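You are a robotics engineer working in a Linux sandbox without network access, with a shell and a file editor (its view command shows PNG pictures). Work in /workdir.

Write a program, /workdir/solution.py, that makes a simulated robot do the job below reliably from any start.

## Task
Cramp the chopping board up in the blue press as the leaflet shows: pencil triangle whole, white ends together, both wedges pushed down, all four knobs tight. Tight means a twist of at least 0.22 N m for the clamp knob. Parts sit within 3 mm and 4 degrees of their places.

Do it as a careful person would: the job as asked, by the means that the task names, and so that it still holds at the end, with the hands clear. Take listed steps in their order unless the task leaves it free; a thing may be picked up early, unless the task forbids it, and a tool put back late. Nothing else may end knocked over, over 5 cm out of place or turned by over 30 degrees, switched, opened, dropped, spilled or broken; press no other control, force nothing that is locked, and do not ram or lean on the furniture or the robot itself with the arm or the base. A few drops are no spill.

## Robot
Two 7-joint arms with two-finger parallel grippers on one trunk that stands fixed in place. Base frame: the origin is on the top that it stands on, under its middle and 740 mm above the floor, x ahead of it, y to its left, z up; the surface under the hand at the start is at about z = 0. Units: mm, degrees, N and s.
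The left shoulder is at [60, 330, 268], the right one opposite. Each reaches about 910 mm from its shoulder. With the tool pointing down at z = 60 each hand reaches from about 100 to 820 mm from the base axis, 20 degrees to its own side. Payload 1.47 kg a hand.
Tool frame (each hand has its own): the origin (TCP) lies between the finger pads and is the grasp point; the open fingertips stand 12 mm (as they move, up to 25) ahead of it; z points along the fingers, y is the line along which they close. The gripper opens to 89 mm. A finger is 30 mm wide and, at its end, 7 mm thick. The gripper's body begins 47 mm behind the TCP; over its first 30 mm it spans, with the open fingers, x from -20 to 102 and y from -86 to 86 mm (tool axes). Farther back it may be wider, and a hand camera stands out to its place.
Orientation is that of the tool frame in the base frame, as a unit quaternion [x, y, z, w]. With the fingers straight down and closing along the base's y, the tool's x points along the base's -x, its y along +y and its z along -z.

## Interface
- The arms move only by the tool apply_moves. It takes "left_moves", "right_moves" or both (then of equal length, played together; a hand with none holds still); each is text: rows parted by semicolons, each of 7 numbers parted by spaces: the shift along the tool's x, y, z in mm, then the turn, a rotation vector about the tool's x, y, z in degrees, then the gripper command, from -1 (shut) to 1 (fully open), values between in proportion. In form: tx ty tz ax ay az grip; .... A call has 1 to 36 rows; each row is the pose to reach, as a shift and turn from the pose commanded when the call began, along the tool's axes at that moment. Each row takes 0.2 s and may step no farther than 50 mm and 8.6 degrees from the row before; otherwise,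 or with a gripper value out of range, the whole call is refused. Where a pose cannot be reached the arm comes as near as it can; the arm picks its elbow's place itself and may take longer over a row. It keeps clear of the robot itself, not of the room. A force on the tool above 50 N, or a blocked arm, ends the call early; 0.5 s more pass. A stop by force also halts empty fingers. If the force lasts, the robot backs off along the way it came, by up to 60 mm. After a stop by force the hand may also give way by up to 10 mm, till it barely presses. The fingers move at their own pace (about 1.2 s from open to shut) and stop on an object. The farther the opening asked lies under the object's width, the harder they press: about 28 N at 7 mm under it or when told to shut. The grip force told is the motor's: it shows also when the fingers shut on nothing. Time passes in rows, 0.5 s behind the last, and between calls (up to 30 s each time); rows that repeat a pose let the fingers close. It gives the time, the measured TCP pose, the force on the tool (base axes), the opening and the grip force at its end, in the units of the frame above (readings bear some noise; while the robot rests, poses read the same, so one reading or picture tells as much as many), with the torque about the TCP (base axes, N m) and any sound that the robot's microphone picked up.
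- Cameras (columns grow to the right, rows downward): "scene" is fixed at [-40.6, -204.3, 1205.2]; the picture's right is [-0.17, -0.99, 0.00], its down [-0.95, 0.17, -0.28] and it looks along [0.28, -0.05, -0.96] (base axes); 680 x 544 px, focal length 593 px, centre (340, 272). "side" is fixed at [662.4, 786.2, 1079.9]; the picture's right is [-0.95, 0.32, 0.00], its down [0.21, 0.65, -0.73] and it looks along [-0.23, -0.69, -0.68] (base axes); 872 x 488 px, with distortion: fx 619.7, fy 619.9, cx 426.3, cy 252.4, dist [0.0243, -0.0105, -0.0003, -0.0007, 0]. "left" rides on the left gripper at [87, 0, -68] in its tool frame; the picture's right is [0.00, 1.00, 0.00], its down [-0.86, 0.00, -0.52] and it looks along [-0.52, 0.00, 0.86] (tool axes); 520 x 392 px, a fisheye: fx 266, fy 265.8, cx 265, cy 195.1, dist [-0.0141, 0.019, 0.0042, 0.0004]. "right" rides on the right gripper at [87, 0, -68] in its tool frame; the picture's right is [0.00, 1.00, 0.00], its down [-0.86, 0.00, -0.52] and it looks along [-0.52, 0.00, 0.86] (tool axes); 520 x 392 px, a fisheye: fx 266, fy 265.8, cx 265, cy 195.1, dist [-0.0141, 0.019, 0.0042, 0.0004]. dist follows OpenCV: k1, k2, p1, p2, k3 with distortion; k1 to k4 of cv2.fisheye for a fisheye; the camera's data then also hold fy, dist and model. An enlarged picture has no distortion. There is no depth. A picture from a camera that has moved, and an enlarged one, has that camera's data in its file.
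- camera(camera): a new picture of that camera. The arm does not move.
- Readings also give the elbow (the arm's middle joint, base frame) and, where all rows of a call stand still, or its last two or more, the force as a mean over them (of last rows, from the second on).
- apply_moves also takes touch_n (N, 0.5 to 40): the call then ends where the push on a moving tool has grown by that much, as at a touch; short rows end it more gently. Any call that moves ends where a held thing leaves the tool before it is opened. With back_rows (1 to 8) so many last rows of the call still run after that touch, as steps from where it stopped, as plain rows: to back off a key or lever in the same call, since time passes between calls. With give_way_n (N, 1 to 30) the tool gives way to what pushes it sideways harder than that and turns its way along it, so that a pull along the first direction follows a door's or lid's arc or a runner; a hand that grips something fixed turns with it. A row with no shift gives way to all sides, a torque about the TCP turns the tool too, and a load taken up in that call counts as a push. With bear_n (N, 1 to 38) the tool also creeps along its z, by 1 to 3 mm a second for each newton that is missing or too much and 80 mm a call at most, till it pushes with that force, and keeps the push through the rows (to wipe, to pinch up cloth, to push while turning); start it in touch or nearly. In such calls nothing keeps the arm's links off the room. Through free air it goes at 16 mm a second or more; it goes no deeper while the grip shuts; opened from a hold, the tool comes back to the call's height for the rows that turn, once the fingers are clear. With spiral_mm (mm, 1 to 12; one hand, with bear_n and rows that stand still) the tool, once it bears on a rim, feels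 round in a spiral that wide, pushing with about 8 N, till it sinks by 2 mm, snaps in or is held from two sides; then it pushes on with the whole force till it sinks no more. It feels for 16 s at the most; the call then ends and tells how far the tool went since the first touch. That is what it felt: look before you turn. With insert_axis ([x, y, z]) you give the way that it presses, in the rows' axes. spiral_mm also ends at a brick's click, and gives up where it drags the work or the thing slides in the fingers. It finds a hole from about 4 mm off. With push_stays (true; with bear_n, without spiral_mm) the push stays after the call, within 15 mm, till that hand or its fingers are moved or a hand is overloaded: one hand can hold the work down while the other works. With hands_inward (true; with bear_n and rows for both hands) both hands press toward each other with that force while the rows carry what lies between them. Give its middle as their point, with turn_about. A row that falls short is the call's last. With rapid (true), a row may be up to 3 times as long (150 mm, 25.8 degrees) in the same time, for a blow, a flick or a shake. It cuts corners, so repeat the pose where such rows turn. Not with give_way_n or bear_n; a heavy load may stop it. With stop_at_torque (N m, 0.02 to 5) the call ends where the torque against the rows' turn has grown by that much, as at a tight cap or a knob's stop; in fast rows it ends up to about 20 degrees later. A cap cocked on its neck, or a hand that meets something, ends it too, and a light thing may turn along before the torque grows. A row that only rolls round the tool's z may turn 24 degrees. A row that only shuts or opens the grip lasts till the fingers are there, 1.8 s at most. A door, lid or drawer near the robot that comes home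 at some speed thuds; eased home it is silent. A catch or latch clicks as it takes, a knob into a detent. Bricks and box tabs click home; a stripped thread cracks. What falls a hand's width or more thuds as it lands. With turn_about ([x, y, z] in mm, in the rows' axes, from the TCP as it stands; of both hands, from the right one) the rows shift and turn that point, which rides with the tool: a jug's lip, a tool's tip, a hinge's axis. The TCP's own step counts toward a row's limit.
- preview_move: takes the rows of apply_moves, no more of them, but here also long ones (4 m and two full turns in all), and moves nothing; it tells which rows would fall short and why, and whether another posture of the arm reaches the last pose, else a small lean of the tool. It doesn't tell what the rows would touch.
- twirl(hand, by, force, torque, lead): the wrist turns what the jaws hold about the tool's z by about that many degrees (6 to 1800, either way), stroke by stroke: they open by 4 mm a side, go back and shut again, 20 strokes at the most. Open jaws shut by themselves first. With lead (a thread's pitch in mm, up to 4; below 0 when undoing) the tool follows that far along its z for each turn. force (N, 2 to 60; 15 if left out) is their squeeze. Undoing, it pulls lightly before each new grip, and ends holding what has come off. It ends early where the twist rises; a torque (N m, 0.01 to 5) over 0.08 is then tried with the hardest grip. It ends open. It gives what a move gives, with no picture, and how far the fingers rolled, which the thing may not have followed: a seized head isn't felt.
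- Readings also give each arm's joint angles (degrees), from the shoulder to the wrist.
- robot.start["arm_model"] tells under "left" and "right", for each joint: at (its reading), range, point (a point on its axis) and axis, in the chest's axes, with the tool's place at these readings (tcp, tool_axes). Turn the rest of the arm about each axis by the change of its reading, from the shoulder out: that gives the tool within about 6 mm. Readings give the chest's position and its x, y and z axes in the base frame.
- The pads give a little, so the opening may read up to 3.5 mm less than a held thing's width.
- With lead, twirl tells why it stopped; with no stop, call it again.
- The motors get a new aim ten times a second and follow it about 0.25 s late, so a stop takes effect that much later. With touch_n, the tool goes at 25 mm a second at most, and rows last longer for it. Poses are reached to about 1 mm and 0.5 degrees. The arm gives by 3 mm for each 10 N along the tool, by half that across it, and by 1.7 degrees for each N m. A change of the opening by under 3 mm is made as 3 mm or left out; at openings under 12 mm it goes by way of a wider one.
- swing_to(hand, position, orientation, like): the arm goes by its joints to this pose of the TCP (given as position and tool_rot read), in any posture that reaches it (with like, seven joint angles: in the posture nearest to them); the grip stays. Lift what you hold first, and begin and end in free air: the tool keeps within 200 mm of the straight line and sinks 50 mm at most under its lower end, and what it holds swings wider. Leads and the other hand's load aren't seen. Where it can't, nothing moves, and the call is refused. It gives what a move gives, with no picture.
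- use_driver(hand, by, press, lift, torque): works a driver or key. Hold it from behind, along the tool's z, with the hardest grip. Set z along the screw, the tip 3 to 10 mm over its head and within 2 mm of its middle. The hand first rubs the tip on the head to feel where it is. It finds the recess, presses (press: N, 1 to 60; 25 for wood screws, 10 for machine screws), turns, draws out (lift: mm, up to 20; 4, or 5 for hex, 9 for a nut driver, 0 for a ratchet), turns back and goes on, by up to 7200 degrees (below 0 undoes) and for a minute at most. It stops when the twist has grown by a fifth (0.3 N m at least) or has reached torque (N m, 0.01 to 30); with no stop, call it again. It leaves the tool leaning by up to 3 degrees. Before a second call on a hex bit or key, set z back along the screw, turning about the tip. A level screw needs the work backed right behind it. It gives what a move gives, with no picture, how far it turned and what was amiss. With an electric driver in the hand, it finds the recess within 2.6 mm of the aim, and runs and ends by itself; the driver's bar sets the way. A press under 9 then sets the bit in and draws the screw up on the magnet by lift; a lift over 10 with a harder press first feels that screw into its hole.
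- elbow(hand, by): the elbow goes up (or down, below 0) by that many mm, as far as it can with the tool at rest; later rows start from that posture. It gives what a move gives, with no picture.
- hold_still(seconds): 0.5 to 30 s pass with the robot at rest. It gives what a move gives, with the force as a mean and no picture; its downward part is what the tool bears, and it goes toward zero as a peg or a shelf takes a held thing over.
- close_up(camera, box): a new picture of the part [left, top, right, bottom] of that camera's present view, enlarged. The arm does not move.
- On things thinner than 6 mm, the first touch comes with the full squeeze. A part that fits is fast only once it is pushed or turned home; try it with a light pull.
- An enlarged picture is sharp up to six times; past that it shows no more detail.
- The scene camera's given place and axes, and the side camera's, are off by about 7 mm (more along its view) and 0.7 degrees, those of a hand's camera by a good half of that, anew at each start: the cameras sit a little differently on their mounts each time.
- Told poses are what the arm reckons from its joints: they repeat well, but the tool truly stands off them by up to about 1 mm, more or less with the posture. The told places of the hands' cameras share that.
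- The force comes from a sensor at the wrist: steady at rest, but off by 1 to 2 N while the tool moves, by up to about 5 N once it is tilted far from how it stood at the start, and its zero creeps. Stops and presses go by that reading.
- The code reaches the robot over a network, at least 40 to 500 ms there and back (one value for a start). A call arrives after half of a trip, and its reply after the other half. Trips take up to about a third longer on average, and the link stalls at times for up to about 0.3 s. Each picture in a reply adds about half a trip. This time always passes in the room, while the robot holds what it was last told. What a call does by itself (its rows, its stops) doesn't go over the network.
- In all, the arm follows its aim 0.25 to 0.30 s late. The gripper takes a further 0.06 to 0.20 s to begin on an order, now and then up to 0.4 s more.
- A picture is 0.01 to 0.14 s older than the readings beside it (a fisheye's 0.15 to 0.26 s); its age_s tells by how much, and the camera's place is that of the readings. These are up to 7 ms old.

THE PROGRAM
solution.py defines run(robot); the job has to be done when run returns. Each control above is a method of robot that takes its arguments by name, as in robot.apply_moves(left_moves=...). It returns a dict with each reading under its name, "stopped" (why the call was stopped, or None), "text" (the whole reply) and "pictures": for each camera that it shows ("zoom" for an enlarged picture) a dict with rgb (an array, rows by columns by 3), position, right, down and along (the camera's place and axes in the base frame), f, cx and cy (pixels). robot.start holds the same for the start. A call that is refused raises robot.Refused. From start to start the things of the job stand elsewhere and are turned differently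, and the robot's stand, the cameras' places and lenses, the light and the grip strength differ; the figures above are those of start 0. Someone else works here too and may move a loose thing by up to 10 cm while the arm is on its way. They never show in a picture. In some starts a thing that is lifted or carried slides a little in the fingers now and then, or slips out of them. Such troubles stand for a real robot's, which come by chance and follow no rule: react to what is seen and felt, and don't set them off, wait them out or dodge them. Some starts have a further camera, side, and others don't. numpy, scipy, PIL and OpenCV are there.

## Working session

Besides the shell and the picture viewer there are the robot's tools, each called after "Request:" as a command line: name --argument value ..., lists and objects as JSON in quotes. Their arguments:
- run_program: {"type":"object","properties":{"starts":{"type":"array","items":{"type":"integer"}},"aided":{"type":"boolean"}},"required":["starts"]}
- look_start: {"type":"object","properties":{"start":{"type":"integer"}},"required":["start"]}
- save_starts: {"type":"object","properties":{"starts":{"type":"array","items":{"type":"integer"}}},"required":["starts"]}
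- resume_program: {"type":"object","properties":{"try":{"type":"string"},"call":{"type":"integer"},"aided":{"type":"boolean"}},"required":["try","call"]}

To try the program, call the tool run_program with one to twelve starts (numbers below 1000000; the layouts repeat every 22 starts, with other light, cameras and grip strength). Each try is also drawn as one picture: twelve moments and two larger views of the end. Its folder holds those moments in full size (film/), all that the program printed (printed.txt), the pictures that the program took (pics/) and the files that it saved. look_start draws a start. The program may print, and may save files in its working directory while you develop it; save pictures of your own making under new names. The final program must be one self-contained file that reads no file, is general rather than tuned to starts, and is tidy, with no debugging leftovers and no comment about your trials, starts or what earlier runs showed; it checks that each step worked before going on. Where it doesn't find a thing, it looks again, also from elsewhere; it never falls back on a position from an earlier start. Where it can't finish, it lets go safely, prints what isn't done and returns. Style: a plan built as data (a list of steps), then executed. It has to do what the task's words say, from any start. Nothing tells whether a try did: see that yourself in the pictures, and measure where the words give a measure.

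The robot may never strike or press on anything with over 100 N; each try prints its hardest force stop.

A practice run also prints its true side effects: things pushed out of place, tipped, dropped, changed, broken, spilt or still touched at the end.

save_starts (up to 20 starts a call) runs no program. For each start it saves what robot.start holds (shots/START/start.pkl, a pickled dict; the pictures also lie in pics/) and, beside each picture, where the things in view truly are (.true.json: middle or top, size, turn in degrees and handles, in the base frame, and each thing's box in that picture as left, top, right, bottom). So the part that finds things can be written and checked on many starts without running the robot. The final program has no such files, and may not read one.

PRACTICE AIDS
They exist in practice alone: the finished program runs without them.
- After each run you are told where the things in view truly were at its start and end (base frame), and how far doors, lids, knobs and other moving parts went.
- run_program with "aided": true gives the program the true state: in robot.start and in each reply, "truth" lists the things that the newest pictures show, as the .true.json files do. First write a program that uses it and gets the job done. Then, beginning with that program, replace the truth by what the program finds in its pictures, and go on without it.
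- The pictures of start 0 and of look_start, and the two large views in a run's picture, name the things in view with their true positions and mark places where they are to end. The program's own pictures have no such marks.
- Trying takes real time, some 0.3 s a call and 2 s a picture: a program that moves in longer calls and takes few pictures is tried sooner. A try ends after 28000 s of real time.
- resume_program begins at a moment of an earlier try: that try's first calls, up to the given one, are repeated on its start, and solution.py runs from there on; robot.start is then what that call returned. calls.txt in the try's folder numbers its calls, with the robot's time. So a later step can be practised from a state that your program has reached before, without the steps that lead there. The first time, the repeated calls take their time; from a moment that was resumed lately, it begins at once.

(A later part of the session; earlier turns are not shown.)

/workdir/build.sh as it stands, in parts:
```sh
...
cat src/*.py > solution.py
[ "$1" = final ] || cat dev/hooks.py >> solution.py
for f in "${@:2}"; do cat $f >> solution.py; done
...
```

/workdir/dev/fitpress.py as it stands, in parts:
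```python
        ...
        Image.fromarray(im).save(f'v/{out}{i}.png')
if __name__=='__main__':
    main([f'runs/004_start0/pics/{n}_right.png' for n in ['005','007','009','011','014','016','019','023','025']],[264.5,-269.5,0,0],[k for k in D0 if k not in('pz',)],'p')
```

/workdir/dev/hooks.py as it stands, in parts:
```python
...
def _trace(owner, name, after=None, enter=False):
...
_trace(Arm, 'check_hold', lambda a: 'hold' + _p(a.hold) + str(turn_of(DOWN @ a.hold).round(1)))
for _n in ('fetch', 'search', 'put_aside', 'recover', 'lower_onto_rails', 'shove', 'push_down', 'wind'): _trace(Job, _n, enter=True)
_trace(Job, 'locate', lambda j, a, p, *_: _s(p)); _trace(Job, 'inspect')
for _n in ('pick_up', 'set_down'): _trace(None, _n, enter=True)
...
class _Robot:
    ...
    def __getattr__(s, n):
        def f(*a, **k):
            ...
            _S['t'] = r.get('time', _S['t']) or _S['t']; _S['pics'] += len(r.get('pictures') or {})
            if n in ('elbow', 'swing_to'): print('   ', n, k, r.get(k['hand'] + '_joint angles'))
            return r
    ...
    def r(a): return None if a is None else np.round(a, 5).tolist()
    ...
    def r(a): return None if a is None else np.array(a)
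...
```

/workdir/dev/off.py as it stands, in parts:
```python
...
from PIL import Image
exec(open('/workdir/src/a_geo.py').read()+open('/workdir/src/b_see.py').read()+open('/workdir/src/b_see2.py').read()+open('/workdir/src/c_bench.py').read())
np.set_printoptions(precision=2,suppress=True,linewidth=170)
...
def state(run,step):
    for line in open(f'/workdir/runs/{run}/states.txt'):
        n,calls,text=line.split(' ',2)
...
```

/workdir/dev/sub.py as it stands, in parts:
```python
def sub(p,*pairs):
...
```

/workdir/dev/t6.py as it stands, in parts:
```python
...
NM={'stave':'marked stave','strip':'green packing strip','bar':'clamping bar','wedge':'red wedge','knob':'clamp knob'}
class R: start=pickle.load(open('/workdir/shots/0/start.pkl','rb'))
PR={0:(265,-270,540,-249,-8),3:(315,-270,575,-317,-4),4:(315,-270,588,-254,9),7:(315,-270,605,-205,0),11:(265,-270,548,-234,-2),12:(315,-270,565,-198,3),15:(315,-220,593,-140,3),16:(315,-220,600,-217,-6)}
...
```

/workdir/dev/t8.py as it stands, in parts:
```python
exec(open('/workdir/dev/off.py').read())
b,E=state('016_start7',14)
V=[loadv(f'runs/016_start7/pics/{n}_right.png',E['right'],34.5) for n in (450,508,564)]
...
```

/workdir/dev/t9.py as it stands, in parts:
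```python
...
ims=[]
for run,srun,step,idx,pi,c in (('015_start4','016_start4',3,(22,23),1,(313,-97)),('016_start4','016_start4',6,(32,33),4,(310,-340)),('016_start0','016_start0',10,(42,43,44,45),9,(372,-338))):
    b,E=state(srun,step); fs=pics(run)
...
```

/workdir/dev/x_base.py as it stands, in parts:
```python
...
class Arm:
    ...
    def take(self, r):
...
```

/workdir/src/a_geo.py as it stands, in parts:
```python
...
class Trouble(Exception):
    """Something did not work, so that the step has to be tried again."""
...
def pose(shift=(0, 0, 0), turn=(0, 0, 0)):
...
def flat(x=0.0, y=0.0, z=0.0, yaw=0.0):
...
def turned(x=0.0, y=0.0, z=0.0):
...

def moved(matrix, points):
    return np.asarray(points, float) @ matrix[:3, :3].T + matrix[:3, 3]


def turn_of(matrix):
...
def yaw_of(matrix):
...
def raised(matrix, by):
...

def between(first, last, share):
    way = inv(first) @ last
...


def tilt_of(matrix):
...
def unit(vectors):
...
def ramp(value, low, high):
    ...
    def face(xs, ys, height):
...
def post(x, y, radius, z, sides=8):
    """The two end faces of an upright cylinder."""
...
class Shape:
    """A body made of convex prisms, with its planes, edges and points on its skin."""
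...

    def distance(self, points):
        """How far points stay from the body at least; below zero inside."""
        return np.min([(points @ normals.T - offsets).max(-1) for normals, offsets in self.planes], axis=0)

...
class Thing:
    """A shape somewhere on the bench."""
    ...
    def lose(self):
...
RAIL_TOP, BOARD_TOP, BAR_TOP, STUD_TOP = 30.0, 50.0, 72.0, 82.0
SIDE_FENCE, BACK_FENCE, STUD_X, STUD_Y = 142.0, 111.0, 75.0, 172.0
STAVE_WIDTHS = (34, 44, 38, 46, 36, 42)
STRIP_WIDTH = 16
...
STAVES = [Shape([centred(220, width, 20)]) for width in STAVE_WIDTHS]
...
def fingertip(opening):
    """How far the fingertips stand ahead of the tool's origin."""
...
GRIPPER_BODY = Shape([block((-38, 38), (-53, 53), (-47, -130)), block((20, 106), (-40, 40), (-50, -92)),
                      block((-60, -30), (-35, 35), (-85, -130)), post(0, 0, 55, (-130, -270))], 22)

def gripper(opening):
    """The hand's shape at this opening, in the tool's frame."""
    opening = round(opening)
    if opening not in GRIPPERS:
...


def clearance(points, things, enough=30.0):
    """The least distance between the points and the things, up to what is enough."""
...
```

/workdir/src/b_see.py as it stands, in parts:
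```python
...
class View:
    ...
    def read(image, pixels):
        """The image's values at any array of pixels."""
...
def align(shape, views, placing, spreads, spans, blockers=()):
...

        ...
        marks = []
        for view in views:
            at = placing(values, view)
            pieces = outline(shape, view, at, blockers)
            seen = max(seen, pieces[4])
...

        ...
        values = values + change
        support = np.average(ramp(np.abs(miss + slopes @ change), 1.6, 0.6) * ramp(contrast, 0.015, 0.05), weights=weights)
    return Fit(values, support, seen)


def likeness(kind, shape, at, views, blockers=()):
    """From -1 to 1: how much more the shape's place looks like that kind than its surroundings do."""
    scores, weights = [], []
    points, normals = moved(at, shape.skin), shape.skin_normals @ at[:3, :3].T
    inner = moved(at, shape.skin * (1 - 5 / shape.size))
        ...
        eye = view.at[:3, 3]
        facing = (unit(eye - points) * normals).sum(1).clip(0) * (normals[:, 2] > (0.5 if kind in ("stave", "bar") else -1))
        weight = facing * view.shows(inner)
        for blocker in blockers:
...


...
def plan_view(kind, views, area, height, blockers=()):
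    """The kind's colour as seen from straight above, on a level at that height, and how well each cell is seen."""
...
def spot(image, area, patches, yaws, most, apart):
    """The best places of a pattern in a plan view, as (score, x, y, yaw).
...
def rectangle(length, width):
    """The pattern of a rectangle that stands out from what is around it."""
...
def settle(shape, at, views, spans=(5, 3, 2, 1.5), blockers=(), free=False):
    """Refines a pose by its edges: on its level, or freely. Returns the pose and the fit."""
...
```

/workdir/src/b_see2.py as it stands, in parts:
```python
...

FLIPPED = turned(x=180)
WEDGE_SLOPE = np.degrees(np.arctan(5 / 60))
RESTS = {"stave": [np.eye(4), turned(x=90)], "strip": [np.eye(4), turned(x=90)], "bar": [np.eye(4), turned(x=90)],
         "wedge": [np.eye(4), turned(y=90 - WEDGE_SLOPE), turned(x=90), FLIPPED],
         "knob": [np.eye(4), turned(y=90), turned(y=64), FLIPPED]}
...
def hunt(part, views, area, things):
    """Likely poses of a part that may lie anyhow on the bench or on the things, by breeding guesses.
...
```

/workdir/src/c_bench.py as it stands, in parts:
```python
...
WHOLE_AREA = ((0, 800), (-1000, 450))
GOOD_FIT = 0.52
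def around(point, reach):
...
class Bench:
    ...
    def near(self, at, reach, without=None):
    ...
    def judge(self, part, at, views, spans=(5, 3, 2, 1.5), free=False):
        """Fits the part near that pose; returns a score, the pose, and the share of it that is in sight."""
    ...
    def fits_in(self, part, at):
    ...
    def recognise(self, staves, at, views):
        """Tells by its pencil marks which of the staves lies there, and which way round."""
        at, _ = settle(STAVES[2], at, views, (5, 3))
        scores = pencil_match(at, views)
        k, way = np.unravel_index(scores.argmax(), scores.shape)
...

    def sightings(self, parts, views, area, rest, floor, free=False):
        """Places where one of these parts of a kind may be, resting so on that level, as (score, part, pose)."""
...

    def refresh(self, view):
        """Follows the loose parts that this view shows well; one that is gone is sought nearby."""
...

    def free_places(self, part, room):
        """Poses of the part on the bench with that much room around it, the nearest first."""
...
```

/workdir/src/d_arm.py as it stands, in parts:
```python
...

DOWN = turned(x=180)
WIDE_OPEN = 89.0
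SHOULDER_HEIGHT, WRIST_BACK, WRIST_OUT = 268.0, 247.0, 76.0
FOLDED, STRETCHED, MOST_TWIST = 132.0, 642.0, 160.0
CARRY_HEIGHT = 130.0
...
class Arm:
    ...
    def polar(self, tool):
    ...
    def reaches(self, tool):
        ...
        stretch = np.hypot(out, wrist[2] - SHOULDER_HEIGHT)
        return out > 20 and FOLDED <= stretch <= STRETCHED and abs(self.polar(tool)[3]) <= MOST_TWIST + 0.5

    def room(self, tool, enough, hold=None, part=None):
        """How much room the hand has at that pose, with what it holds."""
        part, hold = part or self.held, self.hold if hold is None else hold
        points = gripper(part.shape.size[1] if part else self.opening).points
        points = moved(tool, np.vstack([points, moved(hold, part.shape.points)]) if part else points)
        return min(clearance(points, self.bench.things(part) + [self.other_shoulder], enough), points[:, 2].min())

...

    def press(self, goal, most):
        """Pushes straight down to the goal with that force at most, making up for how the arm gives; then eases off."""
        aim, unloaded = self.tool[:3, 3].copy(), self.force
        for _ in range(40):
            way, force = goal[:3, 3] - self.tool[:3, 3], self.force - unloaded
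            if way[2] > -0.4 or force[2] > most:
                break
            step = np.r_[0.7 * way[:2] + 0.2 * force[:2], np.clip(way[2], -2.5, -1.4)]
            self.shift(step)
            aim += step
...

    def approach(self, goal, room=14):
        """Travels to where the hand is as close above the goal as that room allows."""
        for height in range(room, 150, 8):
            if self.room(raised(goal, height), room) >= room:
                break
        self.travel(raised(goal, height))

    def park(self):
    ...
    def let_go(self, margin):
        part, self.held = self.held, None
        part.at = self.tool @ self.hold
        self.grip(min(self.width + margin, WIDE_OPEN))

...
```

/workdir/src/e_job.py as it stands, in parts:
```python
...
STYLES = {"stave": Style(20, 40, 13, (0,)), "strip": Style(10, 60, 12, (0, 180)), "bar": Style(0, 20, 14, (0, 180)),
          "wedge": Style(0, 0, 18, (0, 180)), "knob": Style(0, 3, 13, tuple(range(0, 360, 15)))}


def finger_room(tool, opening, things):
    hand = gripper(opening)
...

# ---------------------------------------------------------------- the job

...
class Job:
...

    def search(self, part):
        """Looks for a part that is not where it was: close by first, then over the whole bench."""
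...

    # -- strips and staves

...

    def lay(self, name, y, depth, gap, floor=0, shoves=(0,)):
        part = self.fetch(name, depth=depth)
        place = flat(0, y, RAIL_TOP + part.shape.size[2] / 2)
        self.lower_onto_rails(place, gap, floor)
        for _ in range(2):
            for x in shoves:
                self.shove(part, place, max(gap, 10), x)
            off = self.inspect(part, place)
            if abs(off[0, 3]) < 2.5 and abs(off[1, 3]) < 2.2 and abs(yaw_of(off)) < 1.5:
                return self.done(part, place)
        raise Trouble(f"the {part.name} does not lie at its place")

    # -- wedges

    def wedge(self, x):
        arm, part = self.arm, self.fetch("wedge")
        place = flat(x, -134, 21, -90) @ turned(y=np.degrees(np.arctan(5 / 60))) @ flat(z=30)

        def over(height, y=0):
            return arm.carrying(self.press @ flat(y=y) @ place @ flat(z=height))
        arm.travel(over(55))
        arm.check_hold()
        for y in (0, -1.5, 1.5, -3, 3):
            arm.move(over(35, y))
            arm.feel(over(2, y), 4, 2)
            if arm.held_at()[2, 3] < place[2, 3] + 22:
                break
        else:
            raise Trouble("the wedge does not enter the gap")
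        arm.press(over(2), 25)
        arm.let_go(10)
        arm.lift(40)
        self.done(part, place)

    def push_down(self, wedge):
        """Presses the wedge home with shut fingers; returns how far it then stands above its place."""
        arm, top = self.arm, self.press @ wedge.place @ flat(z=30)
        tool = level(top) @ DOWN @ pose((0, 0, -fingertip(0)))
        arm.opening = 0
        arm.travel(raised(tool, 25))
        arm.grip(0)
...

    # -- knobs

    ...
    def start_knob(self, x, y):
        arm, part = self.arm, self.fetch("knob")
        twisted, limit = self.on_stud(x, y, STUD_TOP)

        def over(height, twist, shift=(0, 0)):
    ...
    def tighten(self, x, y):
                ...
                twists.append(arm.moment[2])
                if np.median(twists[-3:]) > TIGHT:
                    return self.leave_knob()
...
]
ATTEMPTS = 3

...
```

View /workdir/v/m.png

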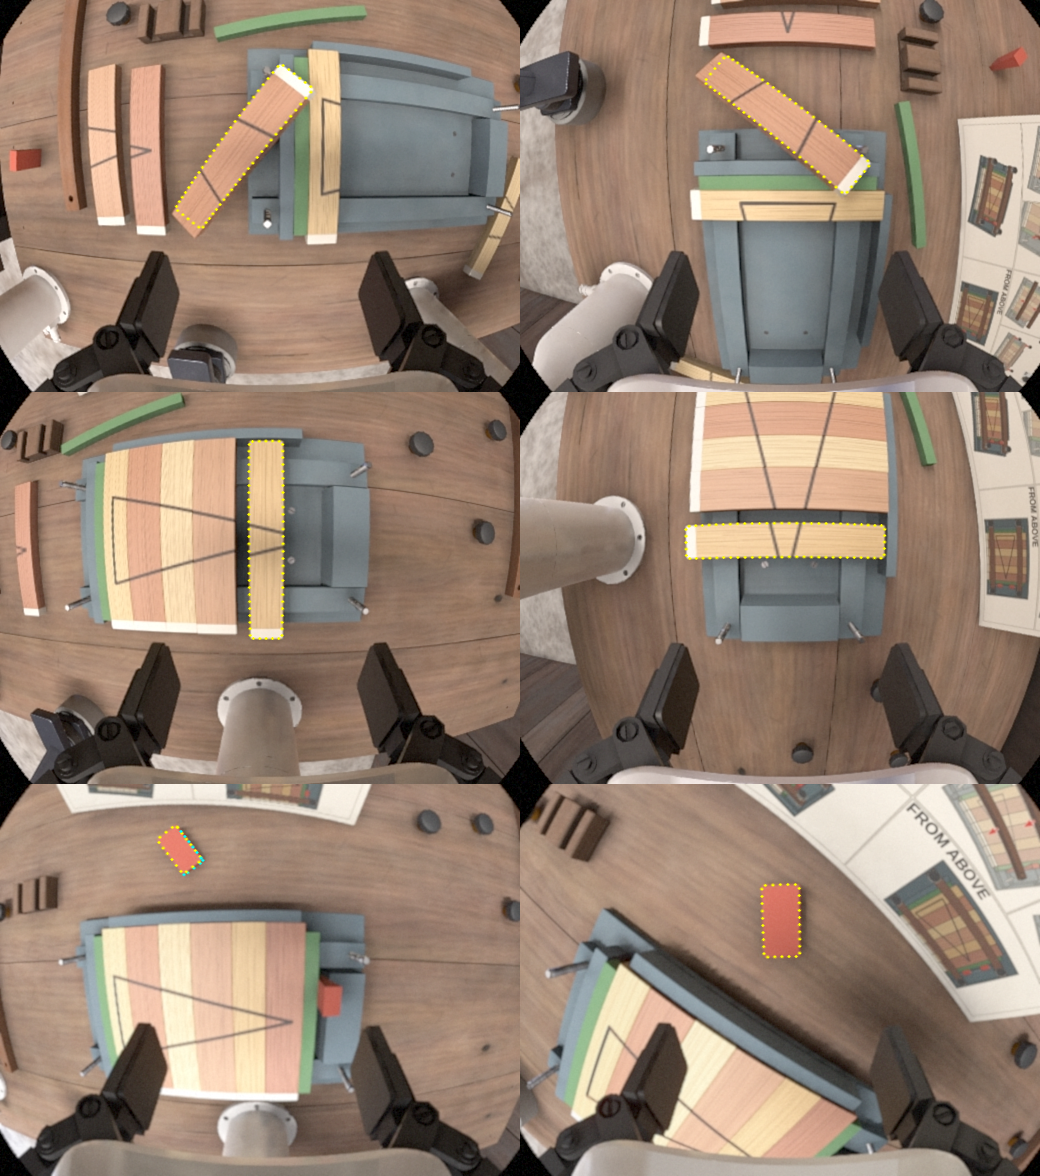

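```bash
cd /workdir; cp -r src /tmp/src_before_recovery; python3 - <<'E'
import sys; sys.path.insert(0,'dev')
from sub import sub
# ---- seeing
sub('src/b_see.py',
('''        facing = (unit(eye - points) * normals).sum(1).clip(0) * (normals[:, 2] > (0.5 if kind in ("stave", "bar") else -1))
''','''        facing = (unit(eye - points) * normals).sum(1).clip(0) * (normals[:, 2] > (0.5 if top_only else -1))
'''),
('''    scores, weights = [], []
    points, normals''','''    scores, weights, top_only = [], [], kind in ("stave", "bar") and abs(at[2, 0]) < 0.7
    points, normals'''),
('''    for view in views:
        weight = norm(view.at[:3, 3] - at[:3, 3]) ** -6
''','''    for view in (view for view in views if unit(view.at[:3, 3] - at[:3, 3]) @ at[:3, 2] > 0.2):
        weight = norm(view.at[:3, 3] - at[:3, 3]) ** -6
'''),
('''support = np.average(ramp(np.abs(miss + slopes @ change), 1.6, 0.6) * ramp(contrast, 0.015, 0.05), weights=weights)''',
 '''support = np.average(ramp(np.abs(miss + slopes @ change), 1.6, 0.6) * ramp(contrast, 0.015, 0.05), weights=weights)'''))
sub('src/b_see2.py',("FLIPPED = turned(x=180)\nWEDGE_SLOPE = np.degrees(np.arctan(5 / 60))\n",""))
sub('src/a_geo.py',("STAVE_WIDTHS = (34","WEDGE_SLOPE = np.degrees(np.arctan(5 / 60))\nSTAVE_WIDTHS = (34"),
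('''def moved(matrix, points):''','''FLIPPED = DOWN = turned(x=180)


def moved(matrix, points):'''),
('''def between(first''','''def backed(tool, by):
    return tool @ flat(z=-by)


def between(first'''),
('''    def distance(self, points):
        return self.shape.distance(moved(inv(self.at), points))
''','''    def put(self, at):
        """Notes where it is; strips and bars are the same either way up."""
        self.at = at @ FLIPPED if self.kind in ("strip", "bar") and at[2, 2] < 0 else at

    def distance(self, points):
        return self.shape.distance(moved(inv(self.at), points))

    def top(self):
        return moved(self.at, self.shape.corners)[:, 2].max()
'''),
('''

def gripper(opening):''','''
WRIST = Shape([post(0, 0, 95, (-175, -320))], 40)


def gripper(opening):'''),
('''def clearance(points''','''def hand_points(tool, opening):
    """Points on the hand at that pose; where it leans far, on the wrist too."""
    points = gripper(opening).points
    return moved(tool, np.vstack([points, WRIST.points]) if tilt_of(tool @ DOWN) > 30 else points)


def clearance(points'''))
# ---- bench
s=open('src/c_bench.py').read()
a=s.index('    def sightings(');b=s.index('    def refresh(')
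s=s[:a]+'''    def sightings(self, parts, views, area):
        """Places where one of these parts of a kind may be standing on the bench, as (score, part, pose)."""
        first = parts[0]
        length, width, height = first.shape.size
        long, resting = length > 100, flat(z=-first.shape.corners[:, 2].min())
        width = 40 if len(parts) > 1 and first.kind == "stave" else width + 2
        image = plan_view(first.kind, views, area, (0.9 if long else 0.75) * height, [self.press, self.leaflet])
        peaks = spot(image, area, rectangle(max(length, 28), width), np.arange(0, 180, 3 if long else 30),
                     2 + sum(part.kind == first.kind for part in self.parts), (max(0.6 * length, 33), max(0.8 * width, 20)))
        found = []
        for (score, x, y, yaw), turn in itertools.product(peaks, range(0, 180, 45) if first.kind == "wedge" else [0]):
            part, at = first, flat(x, y, 0, yaw + turn) @ resting
            if score < 0.25 or not self.fits_in(part, at):
                continue
            if first.kind == "stave":
                part, at = self.recognise(parts, settle(STAVES[2], at, views, (5, 3))[0], views)
            if part:
                score, at, seen = self.judge(part, at, views, (7, 5, 3, 2, 1.5))
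                found.append((score * ramp(seen, 0.2, 0.6), part, at))
        return sorted(found, key=lambda sighting: -sighting[0])

    def find_parts(self, parts, views, area):
        """Looks for those of the parts that are missing, standing on the bench as usual."""
        for kind in dict.fromkeys(part.kind for part in parts):
            missing = [part for part in parts if part.kind == kind and part.at is None]
            for score, seen_part, at in self.sightings(missing, views, area) if missing else ():
                part = next((part for part in missing if part.at is None and part.shape is seen_part.shape), None)
                if score > GOOD_FIT and part and self.fits_in(part, at):
                    part.at = at

    def find_fallen(self, part, views, area):
        """Poses that a part may have, however it lies, as (score, pose) with the likeliest first."""
        found = []
        for at, leans in hunt(part, views, area, self.near(flat(*np.mean(area, axis=1)), np.ptp(area, axis=1).max(), part)):
            score, at, seen = self.judge(part, at, views, (3, 2, 1.5, 1), leans)
            if part.kind == "stave":
                faces = sorted((at, at @ FLIPPED), key=lambda face: face[2, 2])
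                stave, at = next((known for known in (self.recognise(self.staves, face, views) for face in faces)
                                  if known[0]), (part, faces[0]))
                score *= stave is part
            if self.fits_in(part, at):
                found.append((score * ramp(seen, 0.2, 0.6) - 0.06 * leans, at))
        return sorted(found, key=lambda sighting: -sighting[0])

'''+s[b:]
a=s.index('    def free_places(')
s=s[:a]+'''    def free_places(self, part, resting, room):
        """Poses of the part, resting so on the bench with that much room around it, the nearest first."""
        points = np.stack(np.meshgrid(np.arange(*WHOLE_AREA[0], 25), np.arange(*WHOLE_AREA[1], 25)), -1).reshape(-1, 2)
        start = part.last_seen if part.at is None else part.at[:3, 3]
        for x, y in points[np.argsort(norm(points - start[:2], axis=1))]:
            if cv2.pointPolygonTest(self.border, (float(x), float(y)), True) > 25:
                for yaw in range(0, 360, 45):
                    at = flat(x, y, 0, yaw) @ resting
                    inside = all(cv2.pointPolygonTest(self.border, (float(a), float(b)), False) > 0
                                 for a, b, _ in moved(at, part.shape.corners))
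                    if inside and clearance(moved(at, part.shape.points), self.things(part), room) >= room:
                        yield at


'''
open('src/c_bench.py','w').write(s)
sub('src/c_bench.py',('''        at, _ = settle(STAVES[2], at, views, (5, 3))
        scores''','''        scores'''))
# ---- arm
sub('src/d_arm.py',('DOWN = turned(x=180)\n',''),
('''        return out > 20 and FOLDED <= stretch <= STRETCHED and abs(self.polar(tool)[3]) <= MOST_TWIST + 0.5
''','''        twist, _, inward = self.polar(tool)[3:]
        spare = 45 * (tilt_of(tool @ DOWN) > 30)
        return (out > 20 + spare and FOLDED + spare <= stretch <= STRETCHED - spare
                and abs(twist) <= MOST_TWIST + 0.5 - 0.7 * spare and inward > -28)
'''),
('''        points = gripper(part.shape.size[1] if part else self.opening).points
        points = moved(tool, np.vstack([points, moved(hold, part.shape.points)]) if part else points)
''','''        points = hand_points(tool, part.shape.size[1] if part else self.opening)
        if part:
            points = np.vstack([points, moved(tool @ hold, part.shape.points)])
'''),
('''        aim, unloaded = self.tool[:3, 3].copy(), self.force
        for _ in range(40):
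            way, force = goal[:3, 3] - self.tool[:3, 3], self.force - unloaded
            if way[2] > -0.4 or force[2] > most:
                break
            step = np.r_[0.7 * way[:2] + 0.2 * force[:2], np.clip(way[2], -2.5, -1.4)]
''','''        aim, unloaded, stalls = self.tool[:3, 3].copy(), self.force, 0
        for _ in range(50):
            way, force = goal[:3, 3] - self.tool[:3, 3], self.force - unloaded
            stalls += force[2] > most
            if way[2] > -0.4 or stalls > patience:
                break
            down = 0 if force[2] > most else np.clip(way[2], -2.5 if force[2] < most - 8 else -1.4, -1.4)
            step = np.r_[0.7 * way[:2] + 0.2 * force[:2], down]
'''),
('def press(self, goal, most):','def press(self, goal, most, patience=0):'),
('''    def approach(self, goal, room=14):
        """Travels to where the hand is as close above the goal as that room allows."""
        for height in range(room, 150, 8):
            if self.room(raised(goal, height), room) >= room:
                break
        self.travel(raised(goal, height))
''','''    def clear_of(self, tool):
        """The nearest pose with room: above that one with a part in hand, else back along the fingers."""
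        poses = [raised(tool, by) if self.held else backed(tool, by) for by in range(14, 150, 8)]
        return next((near for near in poses if self.room(near, 14) >= 14), poses[-1])
'''),
('''        part.at = self.tool @ self.hold
''','''        part.put(self.tool @ self.hold)
'''))
# ---- job
s=open('src/e_job.py').read()
a=s.index('def finger_room(');b=s.index('# ---------------------------------------------------------------- the job')
s=s[:a]+'''PAD = np.array([(x, 0, z) for x in np.arange(-13.5, 14, 3) for z in np.arange(-28.5, 0, 3)])
PLAYS = ((10, 0), (6, 0), (6, 3), (6, -3), (3.5, 0), (4, 2), (4, -2), (2, 0))
ON_END, ON_EDGE = ([turned(**{axis: angle}) for angle in (90, -90)] for axis in "yx")
# How a part can be put down: upright, one turning move away from that, or two.
WAYS_DOWN = {"stave": ([np.eye(4)], ON_END, ON_EDGE + [FLIPPED]),
             "strip": ([np.eye(4), FLIPPED], ON_END, ON_EDGE),
             "bar": ([np.eye(4), FLIPPED], ON_END, ON_EDGE),
             "wedge": ([np.eye(4)], [turned(y=90 - WEDGE_SLOPE), turned(y=WEDGE_SLOPE - 90)] + ON_EDGE, [FLIPPED]),
             "knob": ([np.eye(4)], ON_END + [turned(y=64), turned(y=-64)], [FLIPPED])}


def finger_room(tool, opening, things):
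    points, fingers = hand_points(tool, opening), gripper(opening).fingers
    corners = [moved(inv(tool) @ thing.at, thing.shape.corners) for thing in things]
    return min([clearance(points, things, 8), 3 * points[:, 2].min()] + [fingers.distance(c).min() for c in corners])


def roomiest(options, things):
    """The best grasp that has room, from options of (cost, tool, width, the part's pose)."""
    best = None
    trials = [(min(play - abs(shift), 6) - option[0], play, shift, option) for option in options for play, shift in PLAYS]
    for bound, play, shift, (cost, tool, width, at) in sorted(trials, key=lambda trial: -trial[0]):
        if best and bound <= best.score:
            break
        room = finger_room(tool @ flat(y=shift), width + 2 * play, things)
        score = min(bound, room - 0.5 - cost)
        if room > 0.8 and (best is None or score > best.score):
            best = Grasp(score, tool @ flat(y=shift), width + 2 * play, width, at)
    return best


def best_grasp(arm, part, depth=None, pitch=0):
    """The best grasp from above with which a part that is about upright can be put in the press."""
    style, (_, width, height) = STYLES[part.kind], part.shape.size
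    depth, options = depth or style.depth, []
    offsets = np.unique(np.linspace(-1, 1, 9 if style.leeway > 5 else 3) * style.leeway)
    for turn, offset, shallower in itertools.product(style.turns, offsets, (0, depth - 5.5)):
        at, tips = part.at @ flat(yaw=turn), depth - shallower - 0.13 * abs(pitch) - height / 2
        tool = backed(at @ DOWN @ pose((style.offset + offset, 0, tips), (0, pitch, 0)), fingertip(width))
        if tilt_of(at) < 30 and arm.reaches(tool) and arm.reaches(raised(tool, CARRY_HEIGHT - tool[2, 3])):
            cost = 0.8 * abs(offset) / max(style.leeway, 1) + 0.4 * shallower + 0.002 * abs(arm.polar(tool)[3])
            options.append((cost, tool, width, at))
    return roomiest(options, arm.obstacles(part))


def waists(part):
    """Where fingers can close on a part: its pose, a frame in it whose y is the closing line, and its width there."""
    at, size = part.at, part.shape.size
    if part.kind == "knob":
        heading = np.degrees(np.arctan2(at[2, 1], at[2, 0]))
        turns = range(0, 180, 30) if abs(at[2, 2]) > 0.9 else [0]
        return [(at @ flat(yaw=heading + turn), flat(z=6.5), size[1]) for turn in turns]
    if part.kind == "wedge":
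        return [(at, flat(z=18), size[1]), (at, flat(z=18, yaw=90), 17.5)]
    return [(at, flat(share * size[0]) @ turned(x=roll), size[1 + roll // 90])
            for share in (0, 0.15, -0.15, 0.3, -0.3) for roll in (0, 90)]


def ways_down(part, hold, width):
    """How a part that is held so can rest on the bench, each with the number of turning moves that it leaves to do."""
    for moves, rests in enumerate(WAYS_DOWN[part.kind]):
        for rest in rests:
            resting = raised(rest, -moved(rest, part.shape.corners)[:, 2].min())
            tool = resting @ inv(hold)
            if tilt_of(tool @ DOWN) < 62 and hand_points(tool, width)[:, 2].min() > 1:
                yield moves, resting


def loose_grasps(arm, part, most_moves=2):
    """Grasps at any slant that serve to put a part down again, as (moves left, grasp, resting), the best first."""
    groups, things = {}, arm.obstacles(part)
    for (at, waist, width), sign in itertools.product(waists(part), (1, -1)):
        frame = at @ waist
        across = sign * frame[:3, 1]
        down = unit(across[2] * across - (0, 0, 1))
        frame[:3, :3] = np.array([np.cross(across, down), across, down]).T
        for pitch, depth in itertools.product((0, *range(15, 56, 10), *range(-55, -14, 10)), range(-6, 10, 3)):
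            tips = frame @ turned(y=pitch) @ flat(z=depth)
            tool = backed(tips, fingertip(width))
            if tilt_of(tool @ DOWN) > 60 or not arm.reaches(tool):
                continue
            hold = inv(tool) @ at
            covered = 9 * (part.distance(moved(tips, PAD + (0, width / 2 - 1.5, 0))) < 0).sum()
            if (covered > 100 and GRIPPER_BODY.distance(moved(hold, part.shape.points)).min() > 5
                    and finger_room(tool, width, things) > 1.5):
                for moves, resting in ways_down(part, hold, width):
                    lean = max(tilt_of(tool @ DOWN), tilt_of(resting @ inv(hold) @ DOWN))
                    cost = 0.05 * lean + 0.03 * abs(waist[0, 3]) + max(300 - covered, 0) / 60
                    groups.setdefault((moves, tuple(resting.ravel()), sign), []).append((cost, tool, width, at))
    for moves in range(most_moves + 1):
        grasps = [(roomiest(options, things), np.reshape(key[1], (4, 4))) for key, options in groups.items() if key[0] == moves]
        for grasp, resting in sorted((pair for pair in grasps if pair[0]), key=lambda pair: -pair[0].score):
            yield moves, grasp, resting


def pick_up(arm, part, grasp):
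    arm.opening = grasp.opening
    arm.travel(arm.clear_of(grasp.tool))
    arm.grip(grasp.opening)
    if arm.feel(grasp.tool, 5, 5) and norm(arm.tool[:3, 3] - grasp.tool[:3, 3]) > 3:
        part.lose()
        raise Trouble(f"a finger met something beside the {part.name}")
    arm.grip(0)
    hold = inv(arm.tool) @ grasp.at
    hold[:3, :3], hold[1, 3] = (inv(grasp.tool) @ grasp.at)[:3, :3], 0
    if part.kind == "strip" and abs(arm.width + grasp.width - part.shape.size[1:].sum()) < 0.8:
        part.put(part.at @ turned(x=90))
        raise Trouble("the strip lies on another side than it seemed to")
    part.lose()
    if not -2.5 < arm.width - grasp.width < 1.3:
        raise Trouble(f"the fingers did not close on the {part.name} as they should")
    arm.held, arm.hold, arm.held_width = part, hold, arm.width
    arm.lift(12)


def set_down(arm, at):
    part = arm.held
    arm.travel(arm.clear_of(arm.carrying(at)))
    arm.feel(arm.carrying(raised(at, -4)), 3, 1.5)
    arm.let_go(14)
    part.put(at)
    arm.move(arm.clear_of(arm.tool), 15)


'''+s[b:]
s=s.replace('''"knob": Style(0, 3, 13, tuple(range(0, 360, 15)))}


PAD''','''"knob": Style(0, 3, 13, tuple(range(0, 360, 15)))}
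PAD''')
a=s.index('    def search(');b=s.index('    # -- strips and staves')
s=s[:a]+'''    def search_near(self, part, point):
        """Looks round that point for the part, however it lies, and then once more from closer by."""
        views = []
        for height, reach, first in ((320, 170, 0), (170 + 0.7 * part.shape.radius, 30, 60)):
            arm = self.nearest_arm(point)
            for bearing in np.radians(first + np.array([0, 120, 240])):
                views.append(arm.look_at(point + 85 * np.array([np.cos(bearing), np.sin(bearing), 0]), 0, height))
                self.bench.refresh(views[-1])
            found = self.bench.find_fallen(part, views, around(point, reach + part.shape.radius))
            if not found or found[0][0] < 0.8 * GOOD_FIT:
                return False
            point = found[0][1][:3, 3]
        part.put(found[0][1])
        return True

    def search(self, part):
        """Looks for a part that is not where it was: close by first, then over the whole bench."""
        bench = self.bench
        if part.last_seen is not None and self.search_near(part, part.last_seen):
            return
        views = [view for side in self.arms for view in self.overview(self.use(side), 20)]
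        bench.find_parts(bench.parts, views, WHOLE_AREA)
        if part.at is not None:
            return
        tried = []
        for _, at in bench.find_fallen(part, views, WHOLE_AREA):
            if len(tried) < 3 and all(norm(at[:3, 3] - point) > 100 for point in tried):
                tried.append(at[:3, 3])
                if self.search_near(part, tried[-1]):
                    return
        raise Trouble(f"the {part.name} is not to be found")

    def locate(self, arm, part, yaw):
        """Takes a close look at the part and its neighbours; tells whether it is still there."""
        before = part.at
        height = max(230, 0.95 * part.shape.size[0]) + max(part.top() - 60, 0)
        self.bench.refresh(self.use(arm.side).look_at(part.at[:3, 3], yaw, height))
        return part.at is not None and norm(part.at[:3, 3] - before[:3, 3]) < 15

    # -- fetching parts

    def choose(self, name, **grasping):
        """The step's part: the loose one of that name that is easiest to take. One that is lost is looked for."""
        def trouble(part):
            if part.at is None:
                return 1e6
            grasp = best_grasp(self.arm, part, **grasping)
            return norm(part.at[:2, 3] - self.arm.base) + (3000 if grasp is None else 200 * max(3 - grasp.score, 0))
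        if self.part is None:
            self.part = min((part for part in self.bench.parts if part.name == name and part.place is None), key=trouble)
        if self.part.at is None:
            self.search(self.part)
        return self.part

    def fetch(self, name, **grasping):
        """Takes a part up in the right hand; one that it can't take is first moved or turned."""
        arm = self.arm
        if abs(arm.joints[2]) > 70:
            arm.park()
        for _ in range(8):
            part = self.choose(name, **grasping)
            grasp = best_grasp(arm, part, **grasping)
            if grasp is None:
                self.rearrange(part, grasping)
            elif self.locate(arm, part, yaw_of(grasp.tool)) and (grasp := best_grasp(arm, part, **grasping)):
                return pick_up(arm, part, grasp)
        raise Trouble(f"the {name} can't be taken hold of")

    def spare_place(self, arm, part, hold, resting, moves, grasping):
        """A free place where the arm can put the part down so, and from which the right hand can go on with it."""
        def serves(at):
            there = Thing(part.name, part.kind, part.shape)
            there.put(at)
            if moves:
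                return any(grasp.score > 0 for _, grasp, _ in loose_grasps(self.arm, there, moves - 1))
            grasp = best_grasp(self.arm, there, **grasping)
            return grasp and grasp.score > 4.5 and self.arm.reaches(raised(grasp.tool, 170))

        def reachable(at):
            tool = at @ inv(hold)
            return (arm.reaches(tool) and arm.reaches(raised(tool, 140)) and (not moves or 370 < self.arm.polar(at)[0] < 540)
                    and min(arm.room(raised(tool, 25), 20, hold, part), 4 * finger_room(raised(tool, 3), 60, things)) >= 12)
        lying, part.at = part.at, None
        part.last_seen, things = part.last_seen if lying is None else lying[:3, 3], self.bench.things()
        places = itertools.chain(*(filter(reachable, self.bench.free_places(part, resting, room)) for room in (60, 35, 18)))
        place = next(filter(serves, itertools.islice(places, 60 if moves else None)), None)
        part.at = lying
        return place

    def rearrange(self, part, grasping):
        """Moves a part to a better place, and turns it toward upright as far as one grasp allows."""
        def plan(arm):
            for moves, grasp, resting in itertools.islice(loose_grasps(arm, part), 8):
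                place = self.spare_place(arm, part, inv(grasp.tool) @ grasp.at, resting, moves, grasping)
                if place is not None:
                    return grasp, place
        for arm in sorted(self.arms.values(), key=lambda arm: norm(part.at[:2, 3] - arm.base) - 150 * arm.handed):
            if plan(arm):
                if self.locate(arm, part, yaw_of(part.at)) and (move := plan(arm)):
                    pick_up(arm, part, move[0])
                    set_down(arm, move[1])
                return
        if self.locate(self.nearest_arm(part.at[:3, 3]), part, yaw_of(part.at)):
            self.loosen(part)

    def drag(self, arm, part, way):
        """Slides a part by that way, with the shut fingertips pressed on its top."""
        middle = np.array(part.at[:3, 3])
        line = middle + np.outer(np.arange(40), (0, 0, 1))
        tips = flat(*line[part.distance(line) < 0][-1], yaw_of(part.at)) @ DOWN
        arm.opening = 0
        tools = (backed(tips @ flat(yaw=turn) @ turned(y=pitch), fingertip(0))
                 for pitch in (0, 20, -20) for turn in (0, 180, 90, -90))
        tool = next((tool for tool in tools if arm.reaches(tool) and arm.reaches(flat(*way) @ tool)
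                     and arm.room(raised(tool, 12), 4) >= 4), None)
        if tool is None:
            raise Trouble(f"the {part.name} is out of reach")
        arm.travel(raised(tool, 25))
        arm.grip(0)
        arm.feel(raised(tool, -8), 2, 1.5)
        arm.bear(7)
        arm.follow(arm.line(arm.tool, flat(*way) @ arm.tool, 2), bear_n=7)
        arm.lift(30)
        part.at = flat(*way) @ part.at

    def loosen(self, part):
        """Drags a part that leaves the fingers no room to where it has the most."""
        arm, things = self.nearest_arm(part.at[:3, 3]), self.bench.things(part)
        core = moved(part.at, part.shape.points * (1 - 3 / part.shape.size))
        core = core[core[:, 2] > core[:, 2].min() + 4]

        def gain(way):
            if min(clearance(core + share * way, things, 1) for share in (0.3, 0.6, 1)) <= 0:
                return -1
            return clearance(core + way, things) - 0.1 * norm(way) + 10 * (arm.polar(flat(*way) @ part.at)[0] > 230)
        self.drag(arm, part, max((flat(yaw=yaw_of(part.at) + turn)[:3, 0] * length
                                  for turn in range(0, 360, 45) for length in (12, 25, 50)), key=gain))
        part.lose()

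    def put_aside(self, arm):
        for moves, resting in ways_down(arm.held, arm.hold, arm.width):
            place = self.spare_place(arm, arm.held, arm.hold, resting, moves, {})
            if place is not None:
                return set_down(arm, place)
        raise Trouble(f"there is no free place for the {arm.held.name}")

    def recover(self):
        """After trouble, gets both hands empty and clear of the work."""
        for arm in self.arms.values():
            if not arm.held and arm.width > arm.opening + 5:
                arm.grip(arm.width + 7)
            if not arm.held and tilt_of(arm.tool @ DOWN) > 30:
                arm.move(backed(arm.tool, 60), 15)
            if arm.tool[2, 3] < CARRY_HEIGHT + 25:
                arm.lift(CARRY_HEIGHT + 30 - arm.tool[2, 3])
            if arm.held:
                self.put_aside(arm)

    # -- checking

    def in_press(self, at):
        return inv(self.press) @ at

    def offset(self, part, place):
        """How far the part is from its place: along the press's x, y and z, and by which angle."""
        at = self.in_press(part.at)
        turns = (0,) if part.kind == "stave" else (0, 180)
        return *(at - place)[:3, 3], min(norm(turn_of(inv(place) @ at @ flat(yaw=turn))) for turn in turns)

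    def lies_near(self, part, place, leeway):
        return (np.abs(self.offset(part, place)) < leeway).all()

    def inspect(self, part, place, view=None):
        """Looks how a part in the press lies."""
        at = self.press @ place
        view = view or self.arm.look_at(at[:3, 3], yaw_of(at) + 90, max(260, 0.8 * part.shape.size[0]))
        blockers = self.bench.near(at, part.shape.radius, part)
        fits = [settle(part.shape, guess, [view], (4, 3, 2, 1.5), blockers)
                for guess in (at, at @ flat(y=-4), at @ flat(y=-9), flat(*part.at[:2, 3], at[2, 3]) @ pose(turn=turn_of(at)))]
        part.at, fit = max(fits, key=lambda found: found[1].support)
        if fit.support < 0.6:
            part.lose()
            raise Trouble(f"the {part.name} is not seen at its place")

    def done(self, part, place):
        part.place, part.at, self.part = place, self.press @ place, None

'''+s[b:]
a=s.index('    def lay(');b=s.index('    # -- knobs')
s=s[:a]+'''    def lay(self, name, y, depth, gap, floor=0, shoves=(0,)):
        arm, part = self.use("right"), self.choose(name, depth=depth)
        place = flat(0, y, RAIL_TOP + part.shape.size[2] / 2)
        if self.lies_near(part, place, (25, 30, 1.5, 6)):
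            self.use("right")
            self.drag(arm, part, (self.press @ flat(y=-1) @ place - part.at)[:3, 3] * (1, 1, 0))
        else:
            self.fetch(name, depth=depth)
            self.lower_onto_rails(place, gap, floor)
        for _ in range(3):
            for x in shoves:
                self.shove(part, place, max(gap, 10), x)
            self.inspect(part, place)
            if self.lies_near(part, place, (2.2, 2.2, 1, 1.5)):
                return self.done(part, place)
            self.drag(arm, part, (self.press @ place - part.at)[:3, 3] * (1, 1, 0))
        raise Trouble(f"the {part.name} does not lie at its place")

    # -- wedges

    def wedge(self, x):
        arm, part = self.arm, self.choose("wedge")
        place = flat(x, -134, 21, -90) @ turned(y=WEDGE_SLOPE) @ flat(z=30)

        def over(height, y=0):
            return arm.carrying(self.press @ flat(y=y) @ place @ flat(z=height))
        self.fetch("wedge")
        arm.travel(over(55))
        arm.check_hold()
        for y in (0, -1.5, 1.5, -3, 3):
            arm.move(over(35, y))
            arm.feel(over(2, y), 4, 2)
            if arm.held_at()[2, 3] < place[2, 3] + 22:
                break
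        else:
            raise Trouble("the wedge does not enter the gap")
        arm.press(over(2), 9)
        arm.let_go(10)
        arm.lift(40)
        self.done(part, place)

    def push_down(self, wedge):
        """Presses the wedge home with shut fingers; returns how far it then stands above its place."""
        arm, top = self.arm, self.press @ wedge.place @ flat(z=30)
        tools = [backed(top @ flat(yaw=turn) @ DOWN, fingertip(0)) for turn in (0, 180)]
        tool = min(tools, key=lambda tool: abs(arm.polar(tool)[3]))
        arm.opening = 0
        arm.travel(backed(tool, 30))
        arm.grip(0)
        if not arm.feel(backed(tool, -8), 2, 1.5):
            raise Trouble("the wedge is not felt at its place")
        arm.press(raised(tool, -1), 42, 5)
        height = arm.tool[2, 3] - tool[2, 3]
        arm.lift(25)
        return height

    def seat_wedges(self):
        wedges = [part for part in self.bench.parts if part.kind == "wedge"]
        for _ in range(2):
            heights = [self.push_down(wedge) for wedge in wedges]
        if max(heights) > 1.5:
            raise Trouble("a wedge does not go down")

    # -- bars

    def bar(self, x, pitch):
        arm, part = self.arm, self.choose("bar", pitch=pitch)
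        place = flat(x, 0, (BOARD_TOP + BAR_TOP) / 2, -90)

        def over(height, dx=0, dy=0):
            return arm.carrying(self.press @ flat(dx, dy, height) @ place)
        if not self.lies_near(part, place, (3, 3, 4, 2)):
            self.fetch("bar", pitch=pitch)
            arm.travel(over(65))
            for dx, dy in ((0, 0), (0, 2), (0, -2), (1.5, 0), (-1.5, 0), (0, 4), (0, -4)):
                arm.move(over(42, dx, dy))
                arm.feel(over(-4, dx, dy), 5, 2.5)
                if arm.held_at()[2, 3] < place[2, 3] + 3:
                    break
            else:
                raise Trouble("the bar does not go over the studs")
            arm.let_go(10)
            arm.lift(50)
        self.inspect(part, place)
        if not self.lies_near(part, place, (3, 4, 1, 1)):
            part.lose()
            raise Trouble("the bar does not lie at its place")
        self.done(part, place)

'''+s[b:]
open('src/e_job.py','w').write(s)
sub('src/e_job.py',('''        arm, part = self.arm, self.fetch("knob")
''','''        self.fetch("knob")
        arm, part = self.arm, self.part
'''),
('''                if np.median(twists[-3:]) > TIGHT:''','''                if np.median(twists[-3:]) > TIGHT or (np.array(twists) > 0.8 * TIGHT).sum() > 12:'''),
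('ATTEMPTS = 3','ATTEMPTS = 5'))
sub('src/d_arm.py',('''    def room(self, tool''','''    def obstacles(self, part):
        return self.bench.near(part.at, part.shape.radius + 330, part) + [self.other_shoulder]

    def room(self, tool'''))
sub('dev/hooks.py',("'push_down', 'wind')","'push_down', 'wind', 'rearrange', 'drag', 'loosen', 'search_near', 'spare_place')"),
("_trace(Job, 'inspect')","_trace(Job, 'inspect', lambda j, p, place, *_: str(np.array(j.offset(p, place))))\n_trace(Bench, 'find_fallen')"),
("            if n in ('elbow'","            if 'crack' in r['text']: print('!!SOUND crack')\n            if n in ('elbow'"))
E
./build.sh dev
cat > dev/t10.py <<'E'
import sys,time; sys.path.insert(0,'/workdir')
exec(''.join(open(f'/workdir/src/{f}.py').read() for f in 'a_geo b_see b_see2 c_bench d_arm e_job'.split()))
import json
np.set_printoptions(precision=1,suppress=True)
def P(at): return 'None' if at is None else f"({at[0,3]:.0f},{at[1,3]:.0f},{at[2,3]:.0f} y{yaw_of(at):.0f} t{tilt_of(at):.0f})"
class R: 
    import pickle; start=pickle.load(open('/workdir/shots/0/start.pkl','rb'))
def load(run,step):
    job=Job(R)
    for line in open(f'/workdir/runs/{run}/states.txt'):
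        n,calls,text=line.split(' ',2)
        if int(n)==step: d=json.loads(text)
    b=job.bench;r=lambda a:None if a is None else np.array(a)
    for t,(at,place,seen,h) in zip([b.press,b.leaflet,b.rack]+b.parts,d['things']): t.at,t.place,t.last_seen=r(at),r(place),r(seen)
    b.border=np.float32(d['border']); return job
if __name__=='__main__':
  rng=np.random.default_rng(int(sys.argv[1]))
  for run,step,idx,rest in [('016_start0',2,0,FLIPPED),('016_start0',2,1,turned(x=90)),('016_start0',1,6,turned(x=90)),('016_start7',12,10,turned(x=90)),
     *[('016_start0',9,8,r) for r in RESTS['wedge'][1:]],*[('016_start7',14,12,r) for r in RESTS['knob'][1:]]]:
    job=load(run,step);part=job.bench.parts[idx]
    resting=raised(rest,-moved(rest,part.shape.corners)[:,2].min())
    L=list(job.bench.free_places(part,resting,8)); part.put(L[rng.integers(len(L))])
    print(part.name,P(part.at))
    for k in range(5):
        t=time.time()
        if best_grasp(job.arm,part): print('   fetchable');break
        mv=None
        for arm in sorted(job.arms.values(), key=lambda arm: norm(part.at[:2, 3] - arm.base) - 150 * arm.handed):
            for moves, grasp, resting in itertools.islice(loose_grasps(arm, part), 8):
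                place = job.spare_place(arm, part, inv(grasp.tool) @ grasp.at, resting, moves, {})
                if place is not None: mv=(arm,grasp,place,moves);break
                print('      no place',moves)
            if mv:break
        if not mv: print('   STUCK',time.time()-t);break
        arm,g,place,moves=mv
        print(f'   {arm.side} score {g.score:.1f} o{g.opening:.0f} pick',arm.polar(g.tool),'place',arm.polar(place@inv(g.at)@g.tool),P(place),moves,f'{time.time()-t:.1f}s')
        part.put(place)
E
timeout 550 python3 dev/t10.py 1
```

```text
1889 solution.py
stave 1 (425,-450,10 y90 t180)
   right score 2.8 o54 pick [403.8 -25.3  29.6 115.3  40.7  19.2] place [ 421.9  -33.7  162.6 -101.3   44.1   -8.8] (425,-550,110 y45 t90) 1 1.5s
   right score 3.7 o54 pick [431.3 -28.5 129.6  73.5 -43.2  12.7] place [457.7 -31.6  29.6 121.6  38.3  23.6] (450,-550,10 y90 t0) 0 3.5s
   fetchable
stave 2 (450,-500,22 y180 t90)
   right score 6.0 o40 pick [ 425.4  -23.6   53.4 -156.4    0.     0. ] place [425.4 -23.6  53.4 113.6   0.   -0. ] (450,-500,22 y90 t90) 2 4.4s
   right score 3.2 o40 pick [432.9 -25.7  47.7 115.7  31.5  15.2] place [413.5 -28.  128.  118.  -48.5 -25.8] (425,-550,110 y0 t90) 1 1.2s
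   right score 3.7 o64 pick [442.5 -29.8 129.   29.8 -22.4  39. ] place [457.4 -31.5  29.  121.5  38.4  23.5] (450,-550,10 y90 t0) 0 3.9s
   fetchable
strip (600,-650,8 y-90 t90)
   right score 5.1 o38 pick [612.9 -28.2  30.4 -61.8  -0.    0. ] place [477.2 -35.2  30.4 125.2   0.   -0. ] (450,-575,8 y90 t90) 2 3.9s
   right score 1.9 o38 pick [472.8 -34.4  30.2 124.4  37.1  25.4] place [415.1 -28.5 122.2 118.5 -39.6 -21.4] (425,-550,100 y0 t90) 1 1.3s
   right score 2.9 o36 pick [445.3 -29.6 122.2  29.6 -22.2  39.1] place [459.1 -31.8  31.2 121.8  38.2  23.7] (450,-550,9 y90 t0) 0 3.3s
   fetchable
bar (450,150,14 y180 t90)
   right score 3.7 o42 pick [604.7  52.5  36.1 -52.5 -35.7 -27.4] place [485.6  56.5 212.1 123.5 -37.5 -24.8] (350,75,190 y90 t90) 1 4.3s
   right score 2.0 o48 pick [516.2  55.8 155.1  34.2 -25.3  37.2] place [534.3  58.4  33.1 121.6  38.3  23.6] (375,125,11 y0 t180) 0 3.3s
   fetchable
wedge (500,-50,6 y180 t85)
   right score -3.9 o38 pick [495.5  34.1  33.4 145.9 -14.  -20.7] place [461.4  26.5  61.9  63.5  53.9 -26.8] (475,-100,30 y90 t0) 0 0.2s
   fetchable
wedge (350,25,15 y-90 t90)
   right score 6.0 o38 pick [447.2  52.5  40.4 127.5   0.   -0. ] place [ 428.7   51.8   40.4 -141.8    0.     0. ] (325,25,15 y0 t90) 1 0.3s
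   right score 0.2 o30 pick [419.3  50.3  35.8  39.7  22.4 -26.9] place [461.6  54.5  62.6  35.5 -31.9  44.8] (325,25,30 y0 t0) 0 0.1s
   fetchable
wedge (350,-675,30 y0 t180)
   right score 2.7 o38 pick [461.9 -51.1  32.8 -38.9  22.   27.2] place [450.9 -50.3  29.6  95.3  54.8   5.1] (350,-675,15 y135 t90) 1 0.3s
   right score 3.7 o38 pick [449.  -45.4  32.9 -89.6 -45.   -0.3] place [ 439.4  -51.7   65.9 -128.3   35.3  -27.9] (350,-675,30 y90 t0) 0 0.2s
   fetchable
knob (400,225,17 y-90 t90)
   right score 3.4 o54 pick [ 645.3   58.2   35.8 -148.2    0.     0. ] place [536.1  58.1  35.8 121.9   0.   -0. ] (350,125,17 y0 t90) 1 0.3s
   right score 1.2 o54 pick [531.4  58.9  29.9 121.1 -30.  -18.1] place [536.9  56.1  30.5  78.9  54.  -10.6] (350,125,15 y-45 t0) 0 0.1s
   fetchable
knob (425,-600,15 y-45 t64)
   STUCK 0.0501255989074707
knob (425,-500,13 y45 t180)
      no place 2
      no place 2
   STUCK 50.75542211532593
```

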